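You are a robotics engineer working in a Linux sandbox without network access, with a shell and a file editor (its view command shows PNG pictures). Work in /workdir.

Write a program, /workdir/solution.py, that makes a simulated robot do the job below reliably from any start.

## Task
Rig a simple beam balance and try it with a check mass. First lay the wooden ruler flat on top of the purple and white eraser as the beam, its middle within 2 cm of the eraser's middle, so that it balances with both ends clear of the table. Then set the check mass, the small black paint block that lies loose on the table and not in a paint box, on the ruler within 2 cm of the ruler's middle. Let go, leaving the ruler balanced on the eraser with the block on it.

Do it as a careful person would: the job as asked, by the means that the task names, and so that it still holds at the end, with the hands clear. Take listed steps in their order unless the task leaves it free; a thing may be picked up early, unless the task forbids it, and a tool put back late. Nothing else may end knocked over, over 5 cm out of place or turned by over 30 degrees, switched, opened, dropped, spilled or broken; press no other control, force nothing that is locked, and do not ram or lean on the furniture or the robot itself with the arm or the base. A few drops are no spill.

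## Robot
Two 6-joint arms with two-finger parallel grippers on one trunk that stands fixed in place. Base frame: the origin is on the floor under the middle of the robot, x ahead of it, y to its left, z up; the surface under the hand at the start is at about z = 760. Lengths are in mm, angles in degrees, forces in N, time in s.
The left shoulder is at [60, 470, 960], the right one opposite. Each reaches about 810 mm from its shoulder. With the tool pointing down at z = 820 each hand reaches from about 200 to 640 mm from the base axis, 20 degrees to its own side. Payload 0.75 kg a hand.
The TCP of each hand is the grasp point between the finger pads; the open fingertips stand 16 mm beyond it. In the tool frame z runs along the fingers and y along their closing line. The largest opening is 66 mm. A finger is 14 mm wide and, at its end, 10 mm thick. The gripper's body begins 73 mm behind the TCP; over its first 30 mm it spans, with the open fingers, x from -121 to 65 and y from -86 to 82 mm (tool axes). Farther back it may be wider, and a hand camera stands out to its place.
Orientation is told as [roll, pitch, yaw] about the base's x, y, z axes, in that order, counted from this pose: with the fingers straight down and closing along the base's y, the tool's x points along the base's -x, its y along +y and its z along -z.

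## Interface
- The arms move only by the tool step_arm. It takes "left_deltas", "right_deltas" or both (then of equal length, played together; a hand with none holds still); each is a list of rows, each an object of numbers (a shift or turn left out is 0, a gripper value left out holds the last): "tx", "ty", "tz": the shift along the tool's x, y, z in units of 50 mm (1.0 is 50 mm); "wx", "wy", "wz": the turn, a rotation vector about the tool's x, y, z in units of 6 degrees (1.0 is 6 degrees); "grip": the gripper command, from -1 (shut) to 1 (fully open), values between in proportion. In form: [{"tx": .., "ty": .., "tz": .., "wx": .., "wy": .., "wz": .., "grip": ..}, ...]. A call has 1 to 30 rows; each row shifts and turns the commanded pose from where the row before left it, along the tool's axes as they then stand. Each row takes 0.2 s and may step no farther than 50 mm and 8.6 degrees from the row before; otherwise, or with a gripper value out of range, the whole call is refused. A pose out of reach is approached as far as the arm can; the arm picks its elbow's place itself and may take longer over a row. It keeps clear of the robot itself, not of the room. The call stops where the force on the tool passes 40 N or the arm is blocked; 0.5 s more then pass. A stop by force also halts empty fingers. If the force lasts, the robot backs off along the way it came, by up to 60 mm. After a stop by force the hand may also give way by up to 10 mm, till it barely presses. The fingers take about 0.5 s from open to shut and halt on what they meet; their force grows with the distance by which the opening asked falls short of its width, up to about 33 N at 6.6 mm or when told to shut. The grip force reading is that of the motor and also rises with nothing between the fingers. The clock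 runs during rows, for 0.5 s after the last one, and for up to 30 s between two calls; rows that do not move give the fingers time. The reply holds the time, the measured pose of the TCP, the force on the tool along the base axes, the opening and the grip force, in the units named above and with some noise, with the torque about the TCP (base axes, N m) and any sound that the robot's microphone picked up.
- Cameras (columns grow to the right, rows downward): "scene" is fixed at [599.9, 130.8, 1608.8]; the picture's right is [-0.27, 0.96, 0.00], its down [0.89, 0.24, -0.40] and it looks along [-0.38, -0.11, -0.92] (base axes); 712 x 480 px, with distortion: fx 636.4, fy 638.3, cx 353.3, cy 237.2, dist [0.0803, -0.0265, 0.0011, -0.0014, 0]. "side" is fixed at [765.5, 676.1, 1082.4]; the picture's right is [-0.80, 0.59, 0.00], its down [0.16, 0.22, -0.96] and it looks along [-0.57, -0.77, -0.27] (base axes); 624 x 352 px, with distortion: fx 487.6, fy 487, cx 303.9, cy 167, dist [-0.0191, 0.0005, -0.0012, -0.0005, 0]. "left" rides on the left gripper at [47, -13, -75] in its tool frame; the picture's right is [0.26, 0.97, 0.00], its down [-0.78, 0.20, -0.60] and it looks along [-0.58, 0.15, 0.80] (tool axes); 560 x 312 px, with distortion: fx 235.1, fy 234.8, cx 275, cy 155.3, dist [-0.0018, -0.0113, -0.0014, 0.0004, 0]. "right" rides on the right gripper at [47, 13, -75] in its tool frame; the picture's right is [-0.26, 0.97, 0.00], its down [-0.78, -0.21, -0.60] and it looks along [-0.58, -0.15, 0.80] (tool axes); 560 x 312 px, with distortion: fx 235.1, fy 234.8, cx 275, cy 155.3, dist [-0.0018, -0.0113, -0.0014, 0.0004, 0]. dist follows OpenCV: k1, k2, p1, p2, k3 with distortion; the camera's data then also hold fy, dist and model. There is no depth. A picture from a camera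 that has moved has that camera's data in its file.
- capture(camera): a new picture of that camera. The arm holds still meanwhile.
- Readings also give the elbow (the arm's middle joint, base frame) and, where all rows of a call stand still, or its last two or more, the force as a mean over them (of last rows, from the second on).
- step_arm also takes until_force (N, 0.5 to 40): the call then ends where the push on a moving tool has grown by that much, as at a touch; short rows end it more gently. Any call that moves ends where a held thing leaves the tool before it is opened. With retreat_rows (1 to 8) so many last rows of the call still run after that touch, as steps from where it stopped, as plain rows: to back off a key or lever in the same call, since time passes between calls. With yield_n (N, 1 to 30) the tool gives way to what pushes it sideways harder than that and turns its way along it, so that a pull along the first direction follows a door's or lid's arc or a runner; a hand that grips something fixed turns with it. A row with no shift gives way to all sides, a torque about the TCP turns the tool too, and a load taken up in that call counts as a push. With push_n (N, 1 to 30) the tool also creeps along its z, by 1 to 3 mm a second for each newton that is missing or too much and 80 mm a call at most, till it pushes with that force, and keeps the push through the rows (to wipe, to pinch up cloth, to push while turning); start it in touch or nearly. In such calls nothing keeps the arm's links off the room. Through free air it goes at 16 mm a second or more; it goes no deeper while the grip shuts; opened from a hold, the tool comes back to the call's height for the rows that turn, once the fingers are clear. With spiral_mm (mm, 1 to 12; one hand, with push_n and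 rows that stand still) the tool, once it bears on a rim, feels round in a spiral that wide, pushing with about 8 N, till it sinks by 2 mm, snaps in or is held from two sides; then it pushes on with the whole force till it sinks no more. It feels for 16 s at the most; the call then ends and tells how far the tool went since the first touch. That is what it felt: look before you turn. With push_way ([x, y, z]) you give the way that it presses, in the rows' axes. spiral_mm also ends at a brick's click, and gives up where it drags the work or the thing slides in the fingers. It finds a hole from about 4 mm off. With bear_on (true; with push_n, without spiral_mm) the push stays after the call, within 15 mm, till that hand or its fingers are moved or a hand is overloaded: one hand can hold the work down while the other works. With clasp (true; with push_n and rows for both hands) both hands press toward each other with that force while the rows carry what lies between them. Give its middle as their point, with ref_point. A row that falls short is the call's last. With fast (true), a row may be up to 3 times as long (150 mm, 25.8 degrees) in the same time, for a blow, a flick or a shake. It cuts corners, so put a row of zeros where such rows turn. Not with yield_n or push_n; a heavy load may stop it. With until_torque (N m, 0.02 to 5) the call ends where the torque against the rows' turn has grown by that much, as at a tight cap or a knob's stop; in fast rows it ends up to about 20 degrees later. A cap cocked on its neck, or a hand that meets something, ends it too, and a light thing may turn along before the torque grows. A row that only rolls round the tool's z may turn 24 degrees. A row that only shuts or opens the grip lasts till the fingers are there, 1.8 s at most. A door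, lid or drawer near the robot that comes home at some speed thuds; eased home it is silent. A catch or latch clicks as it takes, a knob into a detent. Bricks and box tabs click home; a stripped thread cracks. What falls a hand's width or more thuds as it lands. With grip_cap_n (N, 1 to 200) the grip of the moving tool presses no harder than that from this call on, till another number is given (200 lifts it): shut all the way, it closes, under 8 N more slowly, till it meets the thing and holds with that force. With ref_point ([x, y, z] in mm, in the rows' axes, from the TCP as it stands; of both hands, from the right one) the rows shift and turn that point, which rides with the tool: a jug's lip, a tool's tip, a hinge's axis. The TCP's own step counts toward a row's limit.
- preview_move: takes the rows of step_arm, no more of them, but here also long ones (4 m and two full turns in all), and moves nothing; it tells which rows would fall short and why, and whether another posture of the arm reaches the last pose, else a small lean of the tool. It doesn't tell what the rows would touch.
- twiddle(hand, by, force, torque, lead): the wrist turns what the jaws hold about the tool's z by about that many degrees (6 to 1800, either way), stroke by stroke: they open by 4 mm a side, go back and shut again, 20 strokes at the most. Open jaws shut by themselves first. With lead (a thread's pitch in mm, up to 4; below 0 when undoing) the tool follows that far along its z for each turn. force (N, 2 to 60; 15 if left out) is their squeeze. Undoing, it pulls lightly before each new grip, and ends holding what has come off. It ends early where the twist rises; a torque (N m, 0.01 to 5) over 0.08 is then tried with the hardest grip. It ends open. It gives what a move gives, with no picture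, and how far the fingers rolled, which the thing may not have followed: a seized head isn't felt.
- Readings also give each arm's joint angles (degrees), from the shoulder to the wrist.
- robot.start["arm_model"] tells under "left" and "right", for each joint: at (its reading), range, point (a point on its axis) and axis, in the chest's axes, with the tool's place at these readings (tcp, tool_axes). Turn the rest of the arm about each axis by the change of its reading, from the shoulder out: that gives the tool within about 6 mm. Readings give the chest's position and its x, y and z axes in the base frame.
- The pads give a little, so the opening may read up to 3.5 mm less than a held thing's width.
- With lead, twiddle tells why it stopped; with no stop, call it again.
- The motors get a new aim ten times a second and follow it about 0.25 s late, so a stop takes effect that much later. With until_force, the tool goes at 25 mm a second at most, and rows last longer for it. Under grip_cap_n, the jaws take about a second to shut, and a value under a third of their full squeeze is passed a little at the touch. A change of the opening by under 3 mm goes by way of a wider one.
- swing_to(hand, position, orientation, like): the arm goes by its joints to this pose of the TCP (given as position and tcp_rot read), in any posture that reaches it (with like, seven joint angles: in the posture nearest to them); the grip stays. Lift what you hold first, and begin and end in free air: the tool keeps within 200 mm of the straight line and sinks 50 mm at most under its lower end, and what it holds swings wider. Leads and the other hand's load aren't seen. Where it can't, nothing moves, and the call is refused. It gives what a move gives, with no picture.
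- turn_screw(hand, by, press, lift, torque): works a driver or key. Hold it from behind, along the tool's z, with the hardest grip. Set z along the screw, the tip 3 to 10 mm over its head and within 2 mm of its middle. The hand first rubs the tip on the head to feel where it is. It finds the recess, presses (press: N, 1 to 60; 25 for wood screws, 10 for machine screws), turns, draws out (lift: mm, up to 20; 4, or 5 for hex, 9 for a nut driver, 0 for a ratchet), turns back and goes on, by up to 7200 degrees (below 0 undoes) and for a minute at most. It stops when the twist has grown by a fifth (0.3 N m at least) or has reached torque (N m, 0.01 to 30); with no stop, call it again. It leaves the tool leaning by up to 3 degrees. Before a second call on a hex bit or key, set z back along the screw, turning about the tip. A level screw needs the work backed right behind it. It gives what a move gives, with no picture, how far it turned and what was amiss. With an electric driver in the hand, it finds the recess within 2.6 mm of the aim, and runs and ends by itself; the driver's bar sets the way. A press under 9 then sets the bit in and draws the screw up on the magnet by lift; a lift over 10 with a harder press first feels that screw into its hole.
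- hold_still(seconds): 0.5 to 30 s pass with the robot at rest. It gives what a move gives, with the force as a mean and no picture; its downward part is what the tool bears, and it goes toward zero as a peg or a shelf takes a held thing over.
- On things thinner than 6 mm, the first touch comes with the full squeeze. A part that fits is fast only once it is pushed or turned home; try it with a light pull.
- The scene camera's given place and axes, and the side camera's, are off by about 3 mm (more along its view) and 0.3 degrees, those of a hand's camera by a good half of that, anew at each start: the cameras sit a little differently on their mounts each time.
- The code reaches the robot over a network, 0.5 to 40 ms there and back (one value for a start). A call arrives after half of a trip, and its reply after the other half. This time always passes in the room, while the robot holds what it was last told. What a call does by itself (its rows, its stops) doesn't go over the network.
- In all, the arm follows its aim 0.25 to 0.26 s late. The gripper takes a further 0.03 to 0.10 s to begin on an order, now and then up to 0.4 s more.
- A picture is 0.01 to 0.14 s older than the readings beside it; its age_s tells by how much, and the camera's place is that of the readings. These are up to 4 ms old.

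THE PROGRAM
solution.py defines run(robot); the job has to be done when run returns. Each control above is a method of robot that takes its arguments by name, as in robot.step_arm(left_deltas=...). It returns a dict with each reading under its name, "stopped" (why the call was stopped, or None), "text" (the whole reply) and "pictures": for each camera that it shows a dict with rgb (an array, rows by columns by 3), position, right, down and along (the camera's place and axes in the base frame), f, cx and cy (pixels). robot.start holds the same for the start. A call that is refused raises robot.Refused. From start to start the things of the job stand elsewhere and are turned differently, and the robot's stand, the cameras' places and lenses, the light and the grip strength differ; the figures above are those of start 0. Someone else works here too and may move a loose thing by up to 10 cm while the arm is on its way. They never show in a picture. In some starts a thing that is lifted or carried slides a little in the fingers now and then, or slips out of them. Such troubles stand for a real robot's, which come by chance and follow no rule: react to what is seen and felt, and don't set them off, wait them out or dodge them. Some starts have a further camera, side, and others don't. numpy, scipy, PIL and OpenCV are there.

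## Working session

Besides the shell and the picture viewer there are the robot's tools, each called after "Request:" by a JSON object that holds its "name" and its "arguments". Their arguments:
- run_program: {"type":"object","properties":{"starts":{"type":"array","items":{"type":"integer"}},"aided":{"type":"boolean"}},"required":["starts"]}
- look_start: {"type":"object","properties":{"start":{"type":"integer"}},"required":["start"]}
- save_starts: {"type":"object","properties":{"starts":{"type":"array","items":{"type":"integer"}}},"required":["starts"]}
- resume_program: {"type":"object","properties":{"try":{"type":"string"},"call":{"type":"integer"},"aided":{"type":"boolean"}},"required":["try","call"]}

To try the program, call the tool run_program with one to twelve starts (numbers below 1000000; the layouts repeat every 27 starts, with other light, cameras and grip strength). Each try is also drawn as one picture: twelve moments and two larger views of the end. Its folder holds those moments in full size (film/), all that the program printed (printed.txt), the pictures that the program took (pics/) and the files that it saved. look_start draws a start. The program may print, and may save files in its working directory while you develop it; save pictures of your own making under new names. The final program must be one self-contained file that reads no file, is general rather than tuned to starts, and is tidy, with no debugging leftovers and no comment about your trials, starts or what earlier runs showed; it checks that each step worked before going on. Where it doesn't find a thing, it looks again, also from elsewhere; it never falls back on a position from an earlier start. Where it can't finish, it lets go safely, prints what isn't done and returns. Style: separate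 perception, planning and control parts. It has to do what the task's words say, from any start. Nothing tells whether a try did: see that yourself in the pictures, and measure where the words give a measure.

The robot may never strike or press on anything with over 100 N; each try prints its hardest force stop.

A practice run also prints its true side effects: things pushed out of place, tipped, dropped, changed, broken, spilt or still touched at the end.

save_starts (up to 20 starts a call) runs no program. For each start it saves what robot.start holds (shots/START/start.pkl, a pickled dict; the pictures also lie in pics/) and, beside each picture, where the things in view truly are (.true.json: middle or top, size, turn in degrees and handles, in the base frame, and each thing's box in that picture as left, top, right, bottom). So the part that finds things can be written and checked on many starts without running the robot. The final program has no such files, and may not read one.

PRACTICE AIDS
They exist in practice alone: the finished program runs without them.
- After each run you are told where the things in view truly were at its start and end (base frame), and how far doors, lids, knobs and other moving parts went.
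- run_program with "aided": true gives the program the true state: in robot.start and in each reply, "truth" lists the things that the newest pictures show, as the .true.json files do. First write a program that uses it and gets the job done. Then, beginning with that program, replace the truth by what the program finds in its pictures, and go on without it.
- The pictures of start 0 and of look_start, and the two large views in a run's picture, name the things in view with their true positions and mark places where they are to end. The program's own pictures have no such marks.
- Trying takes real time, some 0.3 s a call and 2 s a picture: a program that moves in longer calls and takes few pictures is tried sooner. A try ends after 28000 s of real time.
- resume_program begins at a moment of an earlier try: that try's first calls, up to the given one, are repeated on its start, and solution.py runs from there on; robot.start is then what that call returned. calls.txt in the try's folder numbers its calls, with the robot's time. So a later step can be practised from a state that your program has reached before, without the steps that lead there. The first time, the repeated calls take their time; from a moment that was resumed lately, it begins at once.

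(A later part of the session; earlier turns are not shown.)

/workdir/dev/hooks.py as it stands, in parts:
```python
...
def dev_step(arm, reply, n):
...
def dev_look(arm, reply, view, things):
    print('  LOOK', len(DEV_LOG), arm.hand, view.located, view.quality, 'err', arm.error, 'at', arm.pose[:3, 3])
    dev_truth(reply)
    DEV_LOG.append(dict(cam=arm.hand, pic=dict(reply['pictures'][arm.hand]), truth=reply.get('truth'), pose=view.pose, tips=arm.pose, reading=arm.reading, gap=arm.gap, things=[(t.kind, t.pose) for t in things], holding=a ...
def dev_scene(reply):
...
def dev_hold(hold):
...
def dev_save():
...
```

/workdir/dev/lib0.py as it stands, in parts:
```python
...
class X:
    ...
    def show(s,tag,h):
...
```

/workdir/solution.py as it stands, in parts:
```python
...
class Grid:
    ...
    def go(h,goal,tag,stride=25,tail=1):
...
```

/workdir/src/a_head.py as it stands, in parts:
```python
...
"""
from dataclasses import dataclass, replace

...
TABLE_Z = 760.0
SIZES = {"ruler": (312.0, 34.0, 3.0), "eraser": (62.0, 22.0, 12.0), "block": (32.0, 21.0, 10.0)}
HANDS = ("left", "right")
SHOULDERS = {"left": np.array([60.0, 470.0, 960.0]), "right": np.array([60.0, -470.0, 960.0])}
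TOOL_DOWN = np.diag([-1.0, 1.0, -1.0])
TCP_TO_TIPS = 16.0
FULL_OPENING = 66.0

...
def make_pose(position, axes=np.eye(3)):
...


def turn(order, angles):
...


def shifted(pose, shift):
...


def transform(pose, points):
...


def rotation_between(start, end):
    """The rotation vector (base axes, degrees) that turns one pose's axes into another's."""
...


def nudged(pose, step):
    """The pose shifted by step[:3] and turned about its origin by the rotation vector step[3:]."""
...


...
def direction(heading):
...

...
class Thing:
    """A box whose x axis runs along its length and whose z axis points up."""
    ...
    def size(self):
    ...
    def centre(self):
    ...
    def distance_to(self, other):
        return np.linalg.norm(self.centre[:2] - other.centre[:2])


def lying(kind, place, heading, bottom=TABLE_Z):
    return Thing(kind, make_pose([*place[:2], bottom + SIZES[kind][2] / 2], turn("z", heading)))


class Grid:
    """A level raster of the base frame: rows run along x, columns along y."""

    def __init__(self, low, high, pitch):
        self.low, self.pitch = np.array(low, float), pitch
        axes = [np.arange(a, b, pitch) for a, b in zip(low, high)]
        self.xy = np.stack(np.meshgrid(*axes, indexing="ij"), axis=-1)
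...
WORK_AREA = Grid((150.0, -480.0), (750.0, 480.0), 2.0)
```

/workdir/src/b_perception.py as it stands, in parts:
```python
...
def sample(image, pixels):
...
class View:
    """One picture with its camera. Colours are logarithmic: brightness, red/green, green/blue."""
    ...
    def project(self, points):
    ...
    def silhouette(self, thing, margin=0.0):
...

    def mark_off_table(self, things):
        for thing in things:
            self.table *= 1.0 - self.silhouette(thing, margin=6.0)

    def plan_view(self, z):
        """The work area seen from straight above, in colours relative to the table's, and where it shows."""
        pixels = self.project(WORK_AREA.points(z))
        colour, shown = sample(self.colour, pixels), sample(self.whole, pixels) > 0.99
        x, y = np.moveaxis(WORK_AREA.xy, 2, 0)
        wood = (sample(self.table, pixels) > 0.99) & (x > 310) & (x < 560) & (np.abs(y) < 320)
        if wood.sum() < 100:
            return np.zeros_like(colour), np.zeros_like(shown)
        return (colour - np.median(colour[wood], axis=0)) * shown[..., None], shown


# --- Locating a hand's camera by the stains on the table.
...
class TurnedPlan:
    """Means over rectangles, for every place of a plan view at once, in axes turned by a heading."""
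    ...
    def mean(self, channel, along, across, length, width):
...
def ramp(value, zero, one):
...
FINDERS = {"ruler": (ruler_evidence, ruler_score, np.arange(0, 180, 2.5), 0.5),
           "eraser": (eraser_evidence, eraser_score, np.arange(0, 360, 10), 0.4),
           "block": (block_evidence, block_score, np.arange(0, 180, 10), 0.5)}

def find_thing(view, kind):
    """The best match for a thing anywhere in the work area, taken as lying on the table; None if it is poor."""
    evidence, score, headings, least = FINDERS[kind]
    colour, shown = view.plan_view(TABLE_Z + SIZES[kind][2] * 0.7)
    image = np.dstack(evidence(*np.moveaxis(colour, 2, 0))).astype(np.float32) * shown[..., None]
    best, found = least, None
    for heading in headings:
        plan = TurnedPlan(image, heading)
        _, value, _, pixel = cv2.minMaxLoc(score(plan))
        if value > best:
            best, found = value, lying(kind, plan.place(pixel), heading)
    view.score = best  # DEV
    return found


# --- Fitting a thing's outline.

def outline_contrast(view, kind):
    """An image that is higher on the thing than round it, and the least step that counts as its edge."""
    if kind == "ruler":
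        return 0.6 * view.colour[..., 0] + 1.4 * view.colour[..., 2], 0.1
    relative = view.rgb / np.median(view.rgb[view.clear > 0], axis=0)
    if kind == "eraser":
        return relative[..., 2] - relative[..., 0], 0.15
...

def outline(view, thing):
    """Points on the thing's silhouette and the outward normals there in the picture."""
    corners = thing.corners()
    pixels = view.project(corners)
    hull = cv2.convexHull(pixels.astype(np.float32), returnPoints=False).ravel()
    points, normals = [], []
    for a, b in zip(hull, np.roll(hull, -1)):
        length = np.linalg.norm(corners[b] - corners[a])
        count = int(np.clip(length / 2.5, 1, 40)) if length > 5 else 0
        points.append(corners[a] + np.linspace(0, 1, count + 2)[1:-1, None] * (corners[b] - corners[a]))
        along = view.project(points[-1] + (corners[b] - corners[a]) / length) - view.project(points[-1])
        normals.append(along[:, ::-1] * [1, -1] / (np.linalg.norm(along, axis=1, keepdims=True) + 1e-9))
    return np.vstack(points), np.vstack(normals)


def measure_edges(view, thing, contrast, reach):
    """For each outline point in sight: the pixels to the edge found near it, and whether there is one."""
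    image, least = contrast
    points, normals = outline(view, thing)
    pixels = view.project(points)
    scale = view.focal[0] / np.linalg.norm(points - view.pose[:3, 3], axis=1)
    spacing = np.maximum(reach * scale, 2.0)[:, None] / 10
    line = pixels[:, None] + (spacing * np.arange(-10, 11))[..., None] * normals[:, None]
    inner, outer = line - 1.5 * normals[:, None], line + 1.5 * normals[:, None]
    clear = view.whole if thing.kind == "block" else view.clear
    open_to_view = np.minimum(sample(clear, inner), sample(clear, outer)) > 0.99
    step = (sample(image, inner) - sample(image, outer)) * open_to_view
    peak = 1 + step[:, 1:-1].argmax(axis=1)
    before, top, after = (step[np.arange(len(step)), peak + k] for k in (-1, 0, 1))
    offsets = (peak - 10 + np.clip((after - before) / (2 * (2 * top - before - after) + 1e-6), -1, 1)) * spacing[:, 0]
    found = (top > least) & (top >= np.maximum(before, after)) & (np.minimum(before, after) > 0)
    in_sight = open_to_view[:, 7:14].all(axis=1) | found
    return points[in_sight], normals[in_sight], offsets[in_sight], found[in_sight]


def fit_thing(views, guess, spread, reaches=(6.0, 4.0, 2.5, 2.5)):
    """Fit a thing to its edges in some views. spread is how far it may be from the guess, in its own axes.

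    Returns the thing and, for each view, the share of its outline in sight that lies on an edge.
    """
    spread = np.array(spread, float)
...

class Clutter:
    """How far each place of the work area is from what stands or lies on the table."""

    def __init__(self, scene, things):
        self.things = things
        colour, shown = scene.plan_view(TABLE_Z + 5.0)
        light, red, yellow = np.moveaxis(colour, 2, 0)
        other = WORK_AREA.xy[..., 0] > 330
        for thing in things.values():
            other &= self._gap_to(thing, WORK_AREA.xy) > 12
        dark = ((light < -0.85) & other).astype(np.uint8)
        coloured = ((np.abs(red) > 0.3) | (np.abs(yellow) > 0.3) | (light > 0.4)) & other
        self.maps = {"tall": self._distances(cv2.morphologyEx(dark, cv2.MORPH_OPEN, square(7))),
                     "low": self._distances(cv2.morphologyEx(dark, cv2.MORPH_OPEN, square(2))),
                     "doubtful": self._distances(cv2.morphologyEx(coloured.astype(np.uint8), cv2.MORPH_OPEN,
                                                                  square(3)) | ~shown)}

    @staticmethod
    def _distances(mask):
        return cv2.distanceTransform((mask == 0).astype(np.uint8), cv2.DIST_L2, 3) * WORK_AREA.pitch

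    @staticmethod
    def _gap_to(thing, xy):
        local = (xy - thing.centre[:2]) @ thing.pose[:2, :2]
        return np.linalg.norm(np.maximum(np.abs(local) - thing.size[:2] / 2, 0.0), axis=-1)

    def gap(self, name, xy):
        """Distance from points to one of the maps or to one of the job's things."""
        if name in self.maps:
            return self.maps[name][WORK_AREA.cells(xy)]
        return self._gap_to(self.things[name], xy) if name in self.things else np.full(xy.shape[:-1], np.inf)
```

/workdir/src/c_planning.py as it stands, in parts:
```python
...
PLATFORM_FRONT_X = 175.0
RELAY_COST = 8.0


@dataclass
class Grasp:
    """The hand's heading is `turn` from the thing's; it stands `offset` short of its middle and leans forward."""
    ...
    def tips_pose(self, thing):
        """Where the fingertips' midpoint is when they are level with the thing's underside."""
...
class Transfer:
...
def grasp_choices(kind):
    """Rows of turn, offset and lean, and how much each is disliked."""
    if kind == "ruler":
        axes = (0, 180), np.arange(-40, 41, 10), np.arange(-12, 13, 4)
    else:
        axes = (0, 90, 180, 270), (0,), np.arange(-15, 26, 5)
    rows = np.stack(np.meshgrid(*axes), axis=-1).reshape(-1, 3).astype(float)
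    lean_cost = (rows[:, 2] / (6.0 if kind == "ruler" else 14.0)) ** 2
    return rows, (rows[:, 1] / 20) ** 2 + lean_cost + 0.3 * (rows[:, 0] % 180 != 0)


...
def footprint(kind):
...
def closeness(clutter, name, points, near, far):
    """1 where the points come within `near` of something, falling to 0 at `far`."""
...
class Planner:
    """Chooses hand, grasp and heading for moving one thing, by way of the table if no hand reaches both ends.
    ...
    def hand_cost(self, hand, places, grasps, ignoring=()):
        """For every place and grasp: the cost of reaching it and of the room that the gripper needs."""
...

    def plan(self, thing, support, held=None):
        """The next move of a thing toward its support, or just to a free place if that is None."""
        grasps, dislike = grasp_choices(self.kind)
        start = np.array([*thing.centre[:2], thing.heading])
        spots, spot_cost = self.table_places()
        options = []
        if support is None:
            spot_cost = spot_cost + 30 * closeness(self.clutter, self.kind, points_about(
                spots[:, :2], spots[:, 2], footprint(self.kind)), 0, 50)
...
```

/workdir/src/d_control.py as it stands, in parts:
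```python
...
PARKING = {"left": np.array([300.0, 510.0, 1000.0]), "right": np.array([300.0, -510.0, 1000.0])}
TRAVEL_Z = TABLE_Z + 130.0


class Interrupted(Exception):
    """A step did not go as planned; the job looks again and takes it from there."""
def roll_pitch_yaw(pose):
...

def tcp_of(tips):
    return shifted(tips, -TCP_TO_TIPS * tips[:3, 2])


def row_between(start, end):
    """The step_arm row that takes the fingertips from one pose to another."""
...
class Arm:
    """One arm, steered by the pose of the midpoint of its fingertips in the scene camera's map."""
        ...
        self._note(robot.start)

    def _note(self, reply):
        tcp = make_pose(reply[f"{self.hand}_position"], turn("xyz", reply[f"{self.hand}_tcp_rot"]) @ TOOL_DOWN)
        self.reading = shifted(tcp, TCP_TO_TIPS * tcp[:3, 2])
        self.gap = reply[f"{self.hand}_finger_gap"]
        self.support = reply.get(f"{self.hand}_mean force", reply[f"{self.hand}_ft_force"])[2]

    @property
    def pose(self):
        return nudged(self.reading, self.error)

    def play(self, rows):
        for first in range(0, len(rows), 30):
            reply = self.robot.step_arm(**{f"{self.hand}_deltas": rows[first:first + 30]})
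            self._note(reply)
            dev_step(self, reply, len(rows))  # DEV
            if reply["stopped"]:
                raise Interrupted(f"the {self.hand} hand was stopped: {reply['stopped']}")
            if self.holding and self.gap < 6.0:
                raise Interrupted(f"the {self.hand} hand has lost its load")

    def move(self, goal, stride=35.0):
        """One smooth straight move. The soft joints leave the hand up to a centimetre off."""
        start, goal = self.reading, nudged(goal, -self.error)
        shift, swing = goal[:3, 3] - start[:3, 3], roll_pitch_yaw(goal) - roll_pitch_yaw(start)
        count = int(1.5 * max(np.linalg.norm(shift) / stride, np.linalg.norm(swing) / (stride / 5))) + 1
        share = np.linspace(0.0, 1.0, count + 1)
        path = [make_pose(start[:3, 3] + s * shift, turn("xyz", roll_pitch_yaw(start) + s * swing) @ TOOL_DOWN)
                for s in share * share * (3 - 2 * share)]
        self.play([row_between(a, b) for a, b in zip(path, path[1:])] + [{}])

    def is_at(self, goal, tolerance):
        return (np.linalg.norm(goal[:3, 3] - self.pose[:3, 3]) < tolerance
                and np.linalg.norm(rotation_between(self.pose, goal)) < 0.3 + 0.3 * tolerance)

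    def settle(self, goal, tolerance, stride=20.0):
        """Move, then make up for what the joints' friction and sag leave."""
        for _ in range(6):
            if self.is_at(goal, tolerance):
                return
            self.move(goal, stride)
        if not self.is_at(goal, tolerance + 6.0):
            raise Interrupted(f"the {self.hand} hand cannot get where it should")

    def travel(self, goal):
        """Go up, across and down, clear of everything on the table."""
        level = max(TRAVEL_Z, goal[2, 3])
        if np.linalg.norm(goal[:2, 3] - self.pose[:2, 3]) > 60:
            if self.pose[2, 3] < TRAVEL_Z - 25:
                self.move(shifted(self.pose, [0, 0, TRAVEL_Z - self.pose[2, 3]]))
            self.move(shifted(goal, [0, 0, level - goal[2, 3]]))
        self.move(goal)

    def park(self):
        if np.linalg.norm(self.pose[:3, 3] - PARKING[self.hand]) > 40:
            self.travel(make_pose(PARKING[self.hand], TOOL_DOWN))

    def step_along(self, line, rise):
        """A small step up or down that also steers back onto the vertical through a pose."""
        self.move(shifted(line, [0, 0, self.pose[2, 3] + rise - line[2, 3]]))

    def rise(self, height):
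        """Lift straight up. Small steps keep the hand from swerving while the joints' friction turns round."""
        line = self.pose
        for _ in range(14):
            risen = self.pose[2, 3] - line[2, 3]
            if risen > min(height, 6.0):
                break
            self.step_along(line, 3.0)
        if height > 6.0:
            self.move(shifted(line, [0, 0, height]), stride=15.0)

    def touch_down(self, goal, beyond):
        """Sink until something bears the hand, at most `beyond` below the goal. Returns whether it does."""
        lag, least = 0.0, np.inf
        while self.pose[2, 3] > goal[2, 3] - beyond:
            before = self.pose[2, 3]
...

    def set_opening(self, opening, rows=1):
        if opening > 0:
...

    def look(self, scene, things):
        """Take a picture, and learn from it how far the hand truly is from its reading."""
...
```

```bash
cd /workdir && cp -r src src_v0 && python3 - <<'EOF'
import re
p='src/b_perception.py'; s=open(p).read()

s=s.replace('''    def mark_off_table(self, things):
        for thing in things:
            self.table *= 1.0 - self.silhouette(thing, margin=6.0)
''','''    def mark_off_table(self, things):
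        for thing in things:
            self.table *= 1.0 - self.silhouette(thing, margin=6.0)

    def behind(self, thing):
        """The same view, less what a thing hides."""
        view = copy(self)
        view.clear = self.clear * (1.0 - self.silhouette(thing, margin=1.5))
        return view

    def at_level(self, thing, bottom):
        """The thing moved along the line of sight until its underside is at this height."""
        ray = thing.centre - self.pose[:3, 3]
        return replace(thing, pose=shifted(thing.pose, ray * (bottom - thing.bottom) / ray[2]))
''')

old=s[s.index('def find_thing(view, kind):'):s.index("# --- Fitting a thing's outline.")]
new='''def candidates(view, kind):
    """The best few matches for a thing anywhere in the work area, taken as lying on the table."""
    evidence, score, headings, least = FINDERS[kind]
    colour, shown = view.plan_view(TABLE_Z + SIZES[kind][2] * 0.7)
    image = np.dstack(evidence(*np.moveaxis(colour, 2, 0))).astype(np.float32) * shown[..., None]
    for _ in range(3):
        best, found = least, None
        for heading in headings:
            plan = TurnedPlan(image, heading)
            _, value, _, pixel = cv2.minMaxLoc(score(plan))
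            if value > best:
                best, found = value, lying(kind, plan.place(pixel), heading)
        if found is None:
            return
        view.score = best  # DEV
        yield found
        image[found.gap_to(WORK_AREA.xy) < 4.0] = 0.0


'''
s=s.replace(old,new)

old=s[s.index('def outline(view, thing):'):s.index("class Clutter:")]
new='''def outline(view, thing):
    """Points on the thing's silhouette, the outward normals there in the picture, and each point's part of its side."""
    corners = thing.corners()
    pixels = view.project(corners)
    hull = cv2.convexHull(pixels.astype(np.float32), returnPoints=False).ravel()
    points, normals, parts = [], [], []
    for a, b in zip(hull, np.roll(hull, -1)):
        length = np.linalg.norm(corners[b] - corners[a])
        count = int(np.clip(length / 2.5, 1, 40)) if length > 5 else 0
        points.append(corners[a] + np.linspace(0, 1, count + 2)[1:-1, None] * (corners[b] - corners[a]))
        along = view.project(points[-1] + (corners[b] - corners[a]) / length) - view.project(points[-1])
        normals.append(along[:, ::-1] * [1, -1] / (np.linalg.norm(along, axis=1, keepdims=True) + 1e-9))
        parts.append(np.full(count, 1.0 / max(count, 12)))
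    return np.vstack(points), np.vstack(normals), np.concatenate(parts)


def measure_edges(view, thing, contrast, reach):
    """The outline points with an edge near them, the pixels to that edge, and their share of the outline in sight."""
    image, least = contrast
    points, normals, parts = outline(view, thing)
    pixels = view.project(points)
    scale = view.focal[0] / np.linalg.norm(points - view.pose[:3, 3], axis=1)
    spacing = np.maximum(reach * scale, 2.0)[:, None] / 10
    line = pixels[:, None] + (spacing * np.arange(-10, 11))[..., None] * normals[:, None]
    inner, outer = line - 1.5 * normals[:, None], line + 1.5 * normals[:, None]
    clear = view.whole if thing.kind == "block" else view.clear
    open_to_view = np.minimum(sample(clear, inner), sample(clear, outer)) > 0.99
    step = (sample(image, inner) - sample(image, outer)) * open_to_view
    peak = 1 + step[:, 1:-1].argmax(axis=1)
    before, top, after = (step[np.arange(len(step)), peak + k] for k in (-1, 0, 1))
    offsets = (peak - 10 + np.clip((after - before) / (2 * (2 * top - before - after) + 1e-6), -1, 1)) * spacing[:, 0]
    found = (top > least) & (top >= np.maximum(before, after)) & (np.minimum(before, after) > 0)
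    in_sight = open_to_view[:, 7:14].all(axis=1) | found
    return points[found], normals[found], offsets[found], parts[found] / max(parts[in_sight].sum(), 0.7)


def fit_thing(views, guess, spread, reach=6.0):
    """Fit a thing to its edges in some views. spread is how far it may be from the guess, in its own axes.

    Returns the thing and, for each view, the share of its outline in sight that lies on an edge.
    """
    spread = np.array(spread, float)
    contrasts = [outline_contrast(view, guess.kind) for view in views]

    def posed(state):
        return replace(guess, pose=guess.pose @ nudged(np.eye(4), state * spread))

    state = np.zeros(6)
    for near in (reach, 6.0, 4.0, 2.5, 2.5):
        thing, rows, offsets, shares = posed(state), [], [], []
        changes = [posed(state + 0.01 * unit).pose @ np.linalg.inv(thing.pose) for unit in np.eye(6)]
        for view, contrast, owner in zip(views, contrasts, np.eye(len(views))):
            points, normals, offset, share = measure_edges(view, thing, contrast, near)
            motion = [((view.project(transform(change, points)) - view.project(points)) * normals).sum(axis=1) / 0.01
                      for change in changes]
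            rows.append(np.column_stack(motion))
            offsets.append(offset)
            shares.append(np.outer(share, owner))
        rows, offsets = np.vstack(rows), np.concatenate(offsets)
        step = np.zeros(6)
        for tolerance in (8.0, 4.0, 2.0, 1.0, 1.0):
            weighted = rows.T / (1 + ((offsets - rows @ step) / tolerance) ** 2)
            step = np.linalg.solve(weighted @ rows + np.eye(6), weighted @ offsets - state)
        state = state + step
    return posed(state), (np.abs(offsets - rows @ step) < 2.0) @ np.vstack(shares)


def find_thing(view, kind):
    """The best match whose outline fits too, taken as lying on the table; None if there is none."""
    for guess in candidates(view, kind):
        thing, shares = fit_thing([view], guess, SAME_LEVEL)
        dev_thing("find", thing, shares, view.score)  # DEV
        if shares[0] > 0.65:
            return thing
    return None


def fit_level(views, thing):
    """Find by two views how high a thing lies and how it leans. The first view is the one it was found in."""
    fits = [fit_thing(views, views[0].at_level(thing, TABLE_Z + height), ANY_LEVEL) for height in (0.0, 7.0, 13.5)]
    return max(fits, key=lambda fit: fit[1].sum())


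'''
s=s.replace(old,new)
s=s.replace('''# --- Fitting a thing's outline.

''','''# --- Fitting a thing's outline.

SAME_LEVEL = (5.0, 5.0, 0.01, 0.01, 0.01, 8.0)
ANY_LEVEL = (6.0, 6.0, 8.0, 2.0, 3.0, 4.0)
IN_HAND = (8.0, 4.0, 4.0, 0.5, 4.0, 2.0)


''')
s=s.replace('''    @staticmethod
    def _gap_to(thing, xy):
        local = (xy - thing.centre[:2]) @ thing.pose[:2, :2]
        return np.linalg.norm(np.maximum(np.abs(local) - thing.size[:2] / 2, 0.0), axis=-1)

''','')
s=s.replace("self._gap_to(thing, WORK_AREA.xy)","thing.gap_to(WORK_AREA.xy)").replace("self._gap_to(self.things[name], xy)","self.things[name].gap_to(xy)")
open(p,'w').write(s)

p='src/a_head.py'; s=open(p).read()
s=s.replace("from dataclasses import","from copy import copy\nfrom dataclasses import")
s=s.replace('''        return np.linalg.norm(self.centre[:2] - other.centre[:2])
''','''        return np.linalg.norm(self.centre[:2] - other.centre[:2])

    def gap_to(self, xy):
        """How far places on the table are from the thing's footprint."""
        local = (xy - self.centre[:2]) @ self.pose[:2, :2]
        return np.linalg.norm(np.maximum(np.abs(local) - self.size[:2] / 2, 0.0), axis=-1)

    def is_near(self, smaller, gap):
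        return self.gap_to(np.vstack([smaller.corners(), smaller.centre])[:, :2]).min() <= gap

    def lies_flat_at(self, level):
        return self.tilt < 1.5 and abs(self.bottom - level) < 3.5
''')
open(p,'w').write(s)

p='src/c_planning.py'; s=open(p).read()
s=s.replace("np.arange(-40, 41, 10)","np.arange(-60, 61, 10)")
s=s.replace('''    def plan(self, thing, support, held=None):''','''    def viewpoints(self, thing):
        """For each hand, the better first: a pose from which its camera sees the thing from the side."""
        turns = np.arange(0.0, 360.0, 15.0)
        stances = np.column_stack([turns, np.full_like(turns, VIEW_DISTANCE), np.zeros_like(turns)])
        place = np.array([[*thing.centre[:2], thing.heading]])
        tips = thing.centre[:2] - VIEW_DISTANCE * direction(thing.heading + turns)
        dislike = (4 * np.cos(np.radians(turns)) ** 2 + 50 * closeness(self.clutter, "tall", tips[:, None], 30, 70)
                   + 50 * ramp(tips[:, 0], PLATFORM_FRONT_X + 65, PLATFORM_FRONT_X + 35))
        costs = {hand: dislike + self.hand_cost(hand, place, stances, SIZES)[0] for hand in HANDS}
        level = lying(thing.kind, thing.centre, thing.heading, TABLE_Z + VIEW_HEIGHT)
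        return [(hand, Grasp(hand, *stances[costs[hand].argmin()]).tips_pose(level))
                for hand in sorted(HANDS, key=lambda hand: costs[hand].min()) if costs[hand].min() < 40]

    def plan(self, thing, support, held=None):''')
s=s.replace("RELAY_COST = 8.0\n","RELAY_COST = 8.0\nVIEW_DISTANCE, VIEW_HEIGHT = 130.0, 80.0\n")
open(p,'w').write(s)

p='src/d_control.py'; s=open(p).read()
old=s[s.index('    def play(self, rows):'):s.index("    def set_opening(")]
new='''    @property
    def height(self):
        return self.pose[2, 3]

    def play(self, rows):
        for first in range(0, len(rows), 30):
            try:
                reply = self.robot.step_arm(**{f"{self.hand}_deltas": rows[first:first + 30]})
            except self.robot.Refused as reason:
                raise Interrupted(f"a move of the {self.hand} hand was refused: {reason}") from reason
            self._note(reply)
            dev_step(self, reply, len(rows))  # DEV
            if self.holding and self.gap < 6.0:
                self.holding = False
                raise Interrupted(f"the {self.hand} hand has lost its load")
            if reply["stopped"]:
                raise Interrupted(f"the {self.hand} hand was stopped: {reply['stopped']}")

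    def move(self, goal, stride=35.0):
        """One smooth straight move. Where the joints' friction turns round, it ends up to 2 cm off in height."""
        start, goal = self.reading, nudged(goal, -self.error)
        shift, swing = goal[:3, 3] - start[:3, 3], roll_pitch_yaw(goal) - roll_pitch_yaw(start)
        count = int(1.5 * max(np.linalg.norm(shift) / stride, np.linalg.norm(swing) / (stride / 5))) + 1
        share = np.linspace(0.0, 1.0, count + 1)
        path = [make_pose(start[:3, 3] + s * shift, turn("xyz", roll_pitch_yaw(start) + s * swing) @ TOOL_DOWN)
                for s in share * share * (3 - 2 * share)]
        self.play([row_between(a, b) for a, b in zip(path, path[1:])] + [{}])

    def travel(self, goal):
        """Go up, across and down, clear of everything on the table."""
        if np.linalg.norm(goal[:2, 3] - self.pose[:2, 3]) > 30:
            if self.height < TRAVEL_Z - 25:
                self.move(at_height(self.pose, TRAVEL_Z))
            self.move(at_height(goal, max(TRAVEL_Z, goal[2, 3])))
        self.move(goal)

    def park(self):
        if np.linalg.norm(self.pose[:3, 3] - PARKING[self.hand]) > 40:
            self.travel(make_pose(PARKING[self.hand], TOOL_DOWN))

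    def is_over(self, line, tolerance):
        return (np.linalg.norm(line[:2, 3] - self.pose[:2, 3]) < tolerance
                and np.linalg.norm(rotation_between(self.pose, line)) < 0.5 * tolerance)

    def approach(self, line, height):
        """Come down to a height on the vertical through a pose. A little too low is left as it is."""
        for _ in range(6):
            if self.height < height + 3.0 and self.is_over(line, 2.0):
                return
            self.move(at_height(line, np.clip(self.height, height - 4.0, height)), stride=20.0)
        if self.height > height + 8.0 or not self.is_over(line, 6.0):
            raise Interrupted(f"the {self.hand} hand cannot get where it should")

    def sink(self, line, lowest):
        """Go down in small steps until something bears the hand or it is this low. Returns whether something does."""
        lag, free = 0.0, self.support
        while self.height > lowest:
            before = self.height
            self.move(at_height(line, before - SINK_STEP))
            short = SINK_STEP - (before - self.height)
            lag = max(0.0, lag + short - 0.2)
            if short < SINK_STEP / 2:
                free = max(free, self.support)
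            if lag > 16.0 or (lag > 5.0 and self.support > max(free, 4.0) + 3.0):
                return True
        return False

    def ease_off(self, support=-1.0):
        """Stop pressing down, without moving: only the shoulder's aim goes up, within the play of its friction."""
        lever = self.reading[:3, 3] - SHOULDERS[self.hand]
        rise = np.clip((self.support - support) / STIFFNESS, 0.0, 18.0)
        swing = np.cross(lever, [0.0, 0.0, 1.0]) * rise / (lever[:2] @ lever[:2])
        self.move(nudged(self.pose, np.concatenate([np.cross(swing, lever), np.degrees(swing)])))

    def rise(self, height):
        """Go straight up to a height. Small steps keep the hand from swerving while the friction turns round."""
        line = self.pose
        self.ease_off(support=-4.0)
        step = np.clip((height - line[2, 3]) / 2, 1.5, 4.0)
        for _ in range(16):
            if self.height > min(height - 1.0, line[2, 3] + 4.0):
                break
            self.move(at_height(line, self.height + step))
        if self.height < height - 3.0:
            self.move(at_height(line, height), stride=15.0)

'''
s=s.replace(old,new)
s=s.replace("TRAVEL_Z = TABLE_Z + 130.0\n","TRAVEL_Z = TABLE_Z + 130.0\nSINK_STEP = 2.0\nSTIFFNESS = 1.0  # N per mm, up and down at the hand\n")
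s=s.replace('''def tcp_of(tips):''','''def at_height(pose, z):
    return shifted(pose, [0.0, 0.0, z - pose[2, 3]])


def tcp_of(tips):''')
open(p,'w').write(s)
EOF
cat > src/e_job.py <<'EOF'


# ============================================================================================= job

HOVER_HEIGHT = 70.0
CARRY_Z = TABLE_Z + 38.0
BEAM_Z = TABLE_Z + SIZES["eraser"][2]
CENTRED = 15.0
ROUNDS = 14
LOOKOUTS = [(hand, make_pose([x, side * y, TABLE_Z + 190.0], turn("z", side * heading) @ TOOL_DOWN))
            for x, y, heading in ((300.0, 60.0, -20.0), (380.0, 280.0, -90.0), (300.0, 200.0, 20.0))
            for hand, side in zip(HANDS, (1, -1))]


class CannotFinish(Exception):
    """Nothing more can be done for the job."""


class Job:
    def __init__(self, robot):
        self.robot = robot
        self.arms = {hand: Arm(robot, hand) for hand in HANDS}
        self.scene = None
        self.things = {}

    # --- Looking.

    def scene_view(self):
        reply = self.robot.capture(camera="scene")
        dev_scene(reply)  # DEV
        return View(reply["pictures"]["scene"])

    def planner(self, kind):
        return Planner(Clutter(self.scene, self.things), kind)

    def look_from(self, hand, pose):
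        """Bring a hand to a pose, with the other one out of its way, and take a located picture there."""
        for other in HANDS:
            if other != hand:
                self.arms[other].park()
        self.arms[hand].travel(pose)
        return self.arms[hand].look(self.scene, self.things.values())

    def search(self, kind):
        """Look with the hands' cameras for a thing that the scene camera does not show."""
        for hand, pose in LOOKOUTS:
            view = self.look_from(hand, pose)
            found = find_thing(view, kind) if view.located else None
            if found is not None:
                self.things[kind] = found
                return
        raise CannotFinish(f"the {kind} is nowhere to be seen")

    def survey(self):
        """Find all things anew. Only an eraser that the ruler hides is taken to be where it was last seen."""
        for arm in self.arms.values():
            arm.park()
        self.scene = self.scene_view()
        last_seen = self.things.get("eraser")
        found = {kind: find_thing(self.scene, kind) for kind in SIZES}
        self.things = {kind: thing for kind, thing in found.items() if thing is not None}
        self.scene.mark_off_table(self.things.values())
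        if "ruler" not in self.things:
            self.search("ruler")
        ruler = self.things["ruler"]
        if "eraser" not in self.things and last_seen is not None and ruler.is_near(last_seen, 8.0):
            self.things["eraser"] = last_seen
        if any(kind not in self.things or ruler.is_near(self.things[kind], 8.0) for kind in ("eraser", "block")):
            self.inspect()

    def inspect(self):
        """Look at the ruler from the side, to learn how it and the block lie in height."""
        for hand, pose in self.planner("ruler").viewpoints(self.things["ruler"]):
            view = self.look_from(hand, pose)
            ruler, shares = fit_level([self.scene, view], self.things["ruler"])
            dev_thing("inspect", ruler, shares)  # DEV
            if view.located and shares.min() > 0.5:
                break
        else:
            raise Interrupted("it is not to be seen how the ruler lies")
        for level in (TABLE_Z, BEAM_Z):
            if ruler.lies_flat_at(level):
                ruler = lying("ruler", self.scene.at_level(ruler, level).centre, ruler.heading, level)
        self.things["ruler"] = ruler
        if "block" in self.things and ruler.is_near(self.things["block"], 8.0):
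            block, shares = fit_level([self.scene, view], self.things["block"])
            dev_thing("inspect", block, shares)  # DEV
            if block.bottom > TABLE_Z + 2.5:
                self.things["block"] = lying("block", block.centre, block.heading, block.bottom)

    def confirm(self, arm, kind):
        """Measure a thing afresh from close by. It must still be about where it was."""
        views = [arm.look(self.scene, self.things.values())]
        if not views[0].located and arm.height > TABLE_Z + 50.0:
            raise Interrupted(f"the {arm.hand} hand's camera does not find its place")
        if kind == "ruler":
            views.append(self.scene_view())
        thing, shares = fit_thing(views, self.things[kind], SAME_LEVEL)
        dev_thing("confirm", thing, shares)  # DEV
        if shares.mean() < 0.6:
            raise Interrupted(f"the {kind} is no longer where it was")
        self.things[kind] = thing
        return thing

    def check_carry(self, arm, transfer, hold):
        """See how the load sits in the fingers, and that its support is still in place. Returns the new hold."""
        kind = transfer.target.kind
        others = [thing for thing in self.things.values() if thing.kind != kind]
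        views = [arm.look(self.scene, others + [Thing(kind, arm.pose @ hold)]), self.scene_view()]
        load, shares = fit_thing(views if kind == "ruler" else views[:1], Thing(kind, arm.pose @ hold), IN_HAND, 15.0)
        dev_thing("held", load, shares)  # DEV
        dev_hold(np.linalg.inv(arm.pose) @ load.pose)  # DEV
        if kind == "ruler":
            for view in views:
                eraser = find_thing(view.behind(load), "eraser")
                known = self.things.get("eraser")
                if eraser is not None and (known is None or eraser.distance_to(known) > 8.0):
                    self.things["eraser"] = eraser
                    raise Interrupted("the eraser has been moved")
            return np.linalg.inv(arm.pose) @ load.pose if shares.mean() > 0.6 else hold
        if transfer.support == "ruler":
            beam, shares = fit_thing(views, self.things["ruler"], SAME_LEVEL)
            dev_thing("beam", beam, shares)  # DEV
            if shares.mean() < 0.6:
                del self.things["ruler"]
                raise Interrupted("the ruler is no longer where it was")
        return hold

    # --- Handling.

    def pick(self, kind, grasp):
        """Take a thing up. Returns its pose in the fingertips' frame."""
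        def line():
            thing = self.things[kind]
            return grasp.tips_pose(lying(kind, thing.centre, thing.heading, floor))

        arm, thing = self.arms[grasp.hand], self.things[kind]
        floor = TABLE_Z if kind == "ruler" else thing.bottom
        corner = FINGER_WIDTH / 2 * abs(np.sin(np.radians(grasp.lean)))
        self.arms[HANDS[1 - HANDS.index(grasp.hand)]].park()
        arm.travel(at_height(line(), floor + HOVER_HEIGHT))
        self.confirm(arm, kind)
        arm.set_opening(grasp.width(thing) + 24.0)
        for clearance in (32.0, 10.0):
            arm.approach(line(), thing.top + corner + clearance)
        self.confirm(arm, kind)
        arm.approach(line(), floor + corner + 10.0)
        if floor > TABLE_Z:
            arm.sink(line(), floor + corner + 5.0)
        elif not arm.sink(line(), floor - 8.0):
            raise Interrupted("the fingers do not find the table")
        elif arm.height > thing.top + corner + 3.0:
            raise Interrupted(f"something is in the fingers' way to the {kind}")
        elif kind == "block":
            arm.rise(arm.height + 3.0)
        else:
            arm.ease_off(support=3.0)
        thing = self.confirm(arm, kind)
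        arm.set_opening(0.0, rows=4)
        if abs(arm.gap - grasp.width(thing) + 1.5) > 4.0:
            raise Interrupted(f"the fingers have missed the {kind}")
        arm.holding = True
        hold = np.linalg.inv(arm.pose) @ thing.pose
        hold[1, 3] = 0.0
        dev_hold(hold)  # DEV
        return hold

    def put(self, transfer, hold):
        """Carry the load over its target, set it down by touch and let go."""
        arm, target = self.arms[transfer.grasp.hand], transfer.target
        goal = target.pose @ np.linalg.inv(hold)
        carrying = goal[2, 3] + CARRY_Z - target.bottom
        arm.rise(carrying)
        arm.move(at_height(goal, carrying), stride=20.0)
        for clearance in (CARRY_Z - target.bottom, 10.0):
            arm.approach(goal, goal[2, 3] + clearance)
            hold = self.check_carry(arm, transfer, hold)
            goal = target.pose @ np.linalg.inv(hold)
        arm.approach(goal, goal[2, 3] + 7.0)
        if not arm.sink(goal, goal[2, 3] - 6.0):
            self.things.pop(transfer.support, None)
            raise Interrupted(f"the {target.kind} finds nothing to rest on")
        print("   touched", arm.pose[:3, 3] - goal[:3, 3])  # DEV
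        self.let_go(arm)

    @staticmethod
    def let_go(arm):
        arm.ease_off()
        width = arm.gap
        arm.set_opening(width + 8.0, rows=2)
        arm.set_opening(width + 24.0, rows=2)
        arm.rise(arm.height + 50.0)
        arm.set_opening(FULL_OPENING)

    def shift(self, kind, support):
        """Move a thing onto its support or a stage nearer to it; without a support, to a free place."""
        origin = self.things[kind]
        transfer = self.planner(kind).plan(origin, self.things.get(support))
        if transfer is None:
            raise CannotFinish(f"neither hand can move the {kind}")
        dev_plan(transfer)  # DEV
        grasp, arm = transfer.grasp, self.arms[transfer.grasp.hand]
        hold = self.pick(kind, grasp)
        for _ in range(4):
            try:
                return self.put(transfer, hold)
            except Interrupted as reason:
                if not arm.holding:
                    raise
                print(f"Planning anew: {reason}.")
            transfer = None
            if support in self.things:
                transfer = self.planner(kind).plan(Thing(kind, arm.pose @ hold), self.things[support], grasp)
            if transfer is None:
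                transfer = Transfer(grasp, lying(kind, origin.centre, origin.heading), "table")
            dev_plan(transfer)  # DEV
        raise Interrupted(f"the {kind} cannot be set down as planned")

    def back_off(self):
        """Set down what a hand still holds, where it is, and raise the open hands."""
        for arm in self.arms.values():
            for _ in range(3):
                try:
                    if arm.holding:
                        arm.sink(arm.pose, TABLE_Z - 5.0)
                    if arm.holding or arm.height < TABLE_Z + 50.0:
                        self.let_go(arm)
                    elif arm.gap < FULL_OPENING - 3.0:
                        arm.set_opening(FULL_OPENING)
                    break
                except Interrupted as reason:
                    print(f"While backing off: {reason}.")

    # --- Deciding.

    def beam_is_rigged(self):
        ruler, eraser = self.things["ruler"], self.things.get("eraser")
        return eraser is not None and ruler.lies_flat_at(BEAM_Z) and ruler.distance_to(eraser) < CENTRED

    def block_is_on_ruler(self):
        ruler, block = self.things["ruler"], self.things.get("block")
        return block is not None and ruler.gap_to(block.centre[:2]) == 0.0 and block.bottom > ruler.bottom - 4.0

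    def next_move(self):
        """The thing to move and its support (None: a free place), or None if the job is done."""
        ruler = self.things["ruler"]
        if self.beam_is_rigged():
            if "block" not in self.things:
                self.search("block")
            done = self.block_is_on_ruler() and self.things["block"].distance_to(ruler) < CENTRED
            return None if done else ("block", "ruler")
        if self.block_is_on_ruler():
            return "block", None
        if not ruler.lies_flat_at(TABLE_Z):
            return "ruler", None
        if "eraser" not in self.things:
            self.search("eraser")
        return "ruler", "eraser"

    def work(self):
        for _ in range(ROUNDS):
            try:
                self.survey()
                move = self.next_move()
                if move is None:
                    return
                self.shift(*move)
            except Interrupted as reason:
                print(f"Looking again: {reason}.")
                self.back_off()
        raise CannotFinish("too many attempts have gone wrong")

    def run(self):
        try:
            self.work()
            ruler = self.things["ruler"]
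            print(f"Done: the ruler is balanced {ruler.distance_to(self.things['eraser']):.0f} mm off the eraser's "
                  f"middle, with the block {ruler.distance_to(self.things['block']):.0f} mm off its own.")
        except CannotFinish as reason:
            rigged = "ruler" in self.things and self.beam_is_rigged()
            print(f"Not done, as {reason}: " + ("the block is not set on the balanced ruler." if rigged else
                                                "the ruler is not balanced on the eraser, nor the block set on it."))
        self.back_off()
        for arm in self.arms.values():
            try:
                arm.park()
            except Interrupted as reason:
                print(f"Not parked: {reason}.")


def run(robot):
    try:  # DEV
        Job(robot).run()
    finally:  # DEV
        dev_save()  # DEV
EOF
sed -i 's/^FULL_OPENING = 66.0/FULL_OPENING = 66.0\nFINGER_WIDTH = 14.0/' src/a_head.py
cat >> dev/hooks.py <<'EOF'
def dev_plan(t):
    print('PLAN', t.target.kind, t.grasp.hand, 'turn/offset/lean', t.grasp.turn, t.grasp.offset, t.grasp.lean, '->', t.support, t.target.centre, round(t.target.heading))
EOF
cat >> dev/load.py <<'EOF'
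def dev_thing(*a): pass
EOF
cat dev/t_find.py dev/t_plan.py
```

```text
exec(open('/workdir/dev/load.py').read())
for i in map(int,sys.argv[1:]):
    s=pickle.load(open(f'shots/{i}/start.pkl','rb')); v=View(s['pictures']['scene'])
    T=true_things(json.load(open(f'shots/{i}/pics/000_scene.true.json'))['things']); o=f'{i:3d} '; t0=time.time()
    for k in SIZES:
        f=find_thing(v,k)
        if f is None: o+=f'{k} NONE | '; continue
        g,sh=fit_thing([v],f,[5,5,.01,.01,.01,10])
        d=g.centre[:2]-T[k].centre[:2]
        o+=f"{k} {v.score:.2f} {sh[0]:.2f} d {d[0]:5.1f} {d[1]:5.1f} {wrap(2*(g.heading-T[k].heading))/2:5.1f} ({g.distance_to(f):.1f}){'!!!' if np.linalg.norm(d)>20 else ''}| "
    print(o,round(time.time()-t0,1))
exec(open('/workdir/dev/load.py').read())
tiles=[]
for i in map(int,sys.argv[1:]):
    s=pickle.load(open(f'shots/{i}/start.pkl','rb')); v=View(s['pictures']['scene'])
    T=true_things(json.load(open(f'shots/{i}/pics/000_scene.true.json'))['things']); t0=time.time()
    c0=Clutter(v,T)
    for k in('tall','low'): c0.maps[k][WORK_AREA.xy[...,0]<560]=100   # arms are not parked in these pictures
    c0.maps['doubtful'][WORK_AREA.xy[...,0]<560]=100
    for k,sup in(('ruler','eraser'),('block','ruler')):
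        for n in range(3):
            P=Planner(c0,k); tr=P.plan(T[k],T[sup])
            if tr is None: print(i,k,'NO PLAN'); break
            g=tr.grasp
            print(i,k,g.hand,f'hd {wrap(T[k].heading+g.turn):.0f}->{wrap(tr.target.heading+g.turn):.0f} turn {g.turn:.0f} off {g.offset:.0f} lean {g.lean:.0f}',tr.support,tr.target.centre,f'cross {wrap(2*(tr.target.heading-T[sup].heading))/2:.0f} cost {P.cost:.1f}',round(time.time()-t0,1))
            T[k]=tr.target
            if tr.support!='table': break
```

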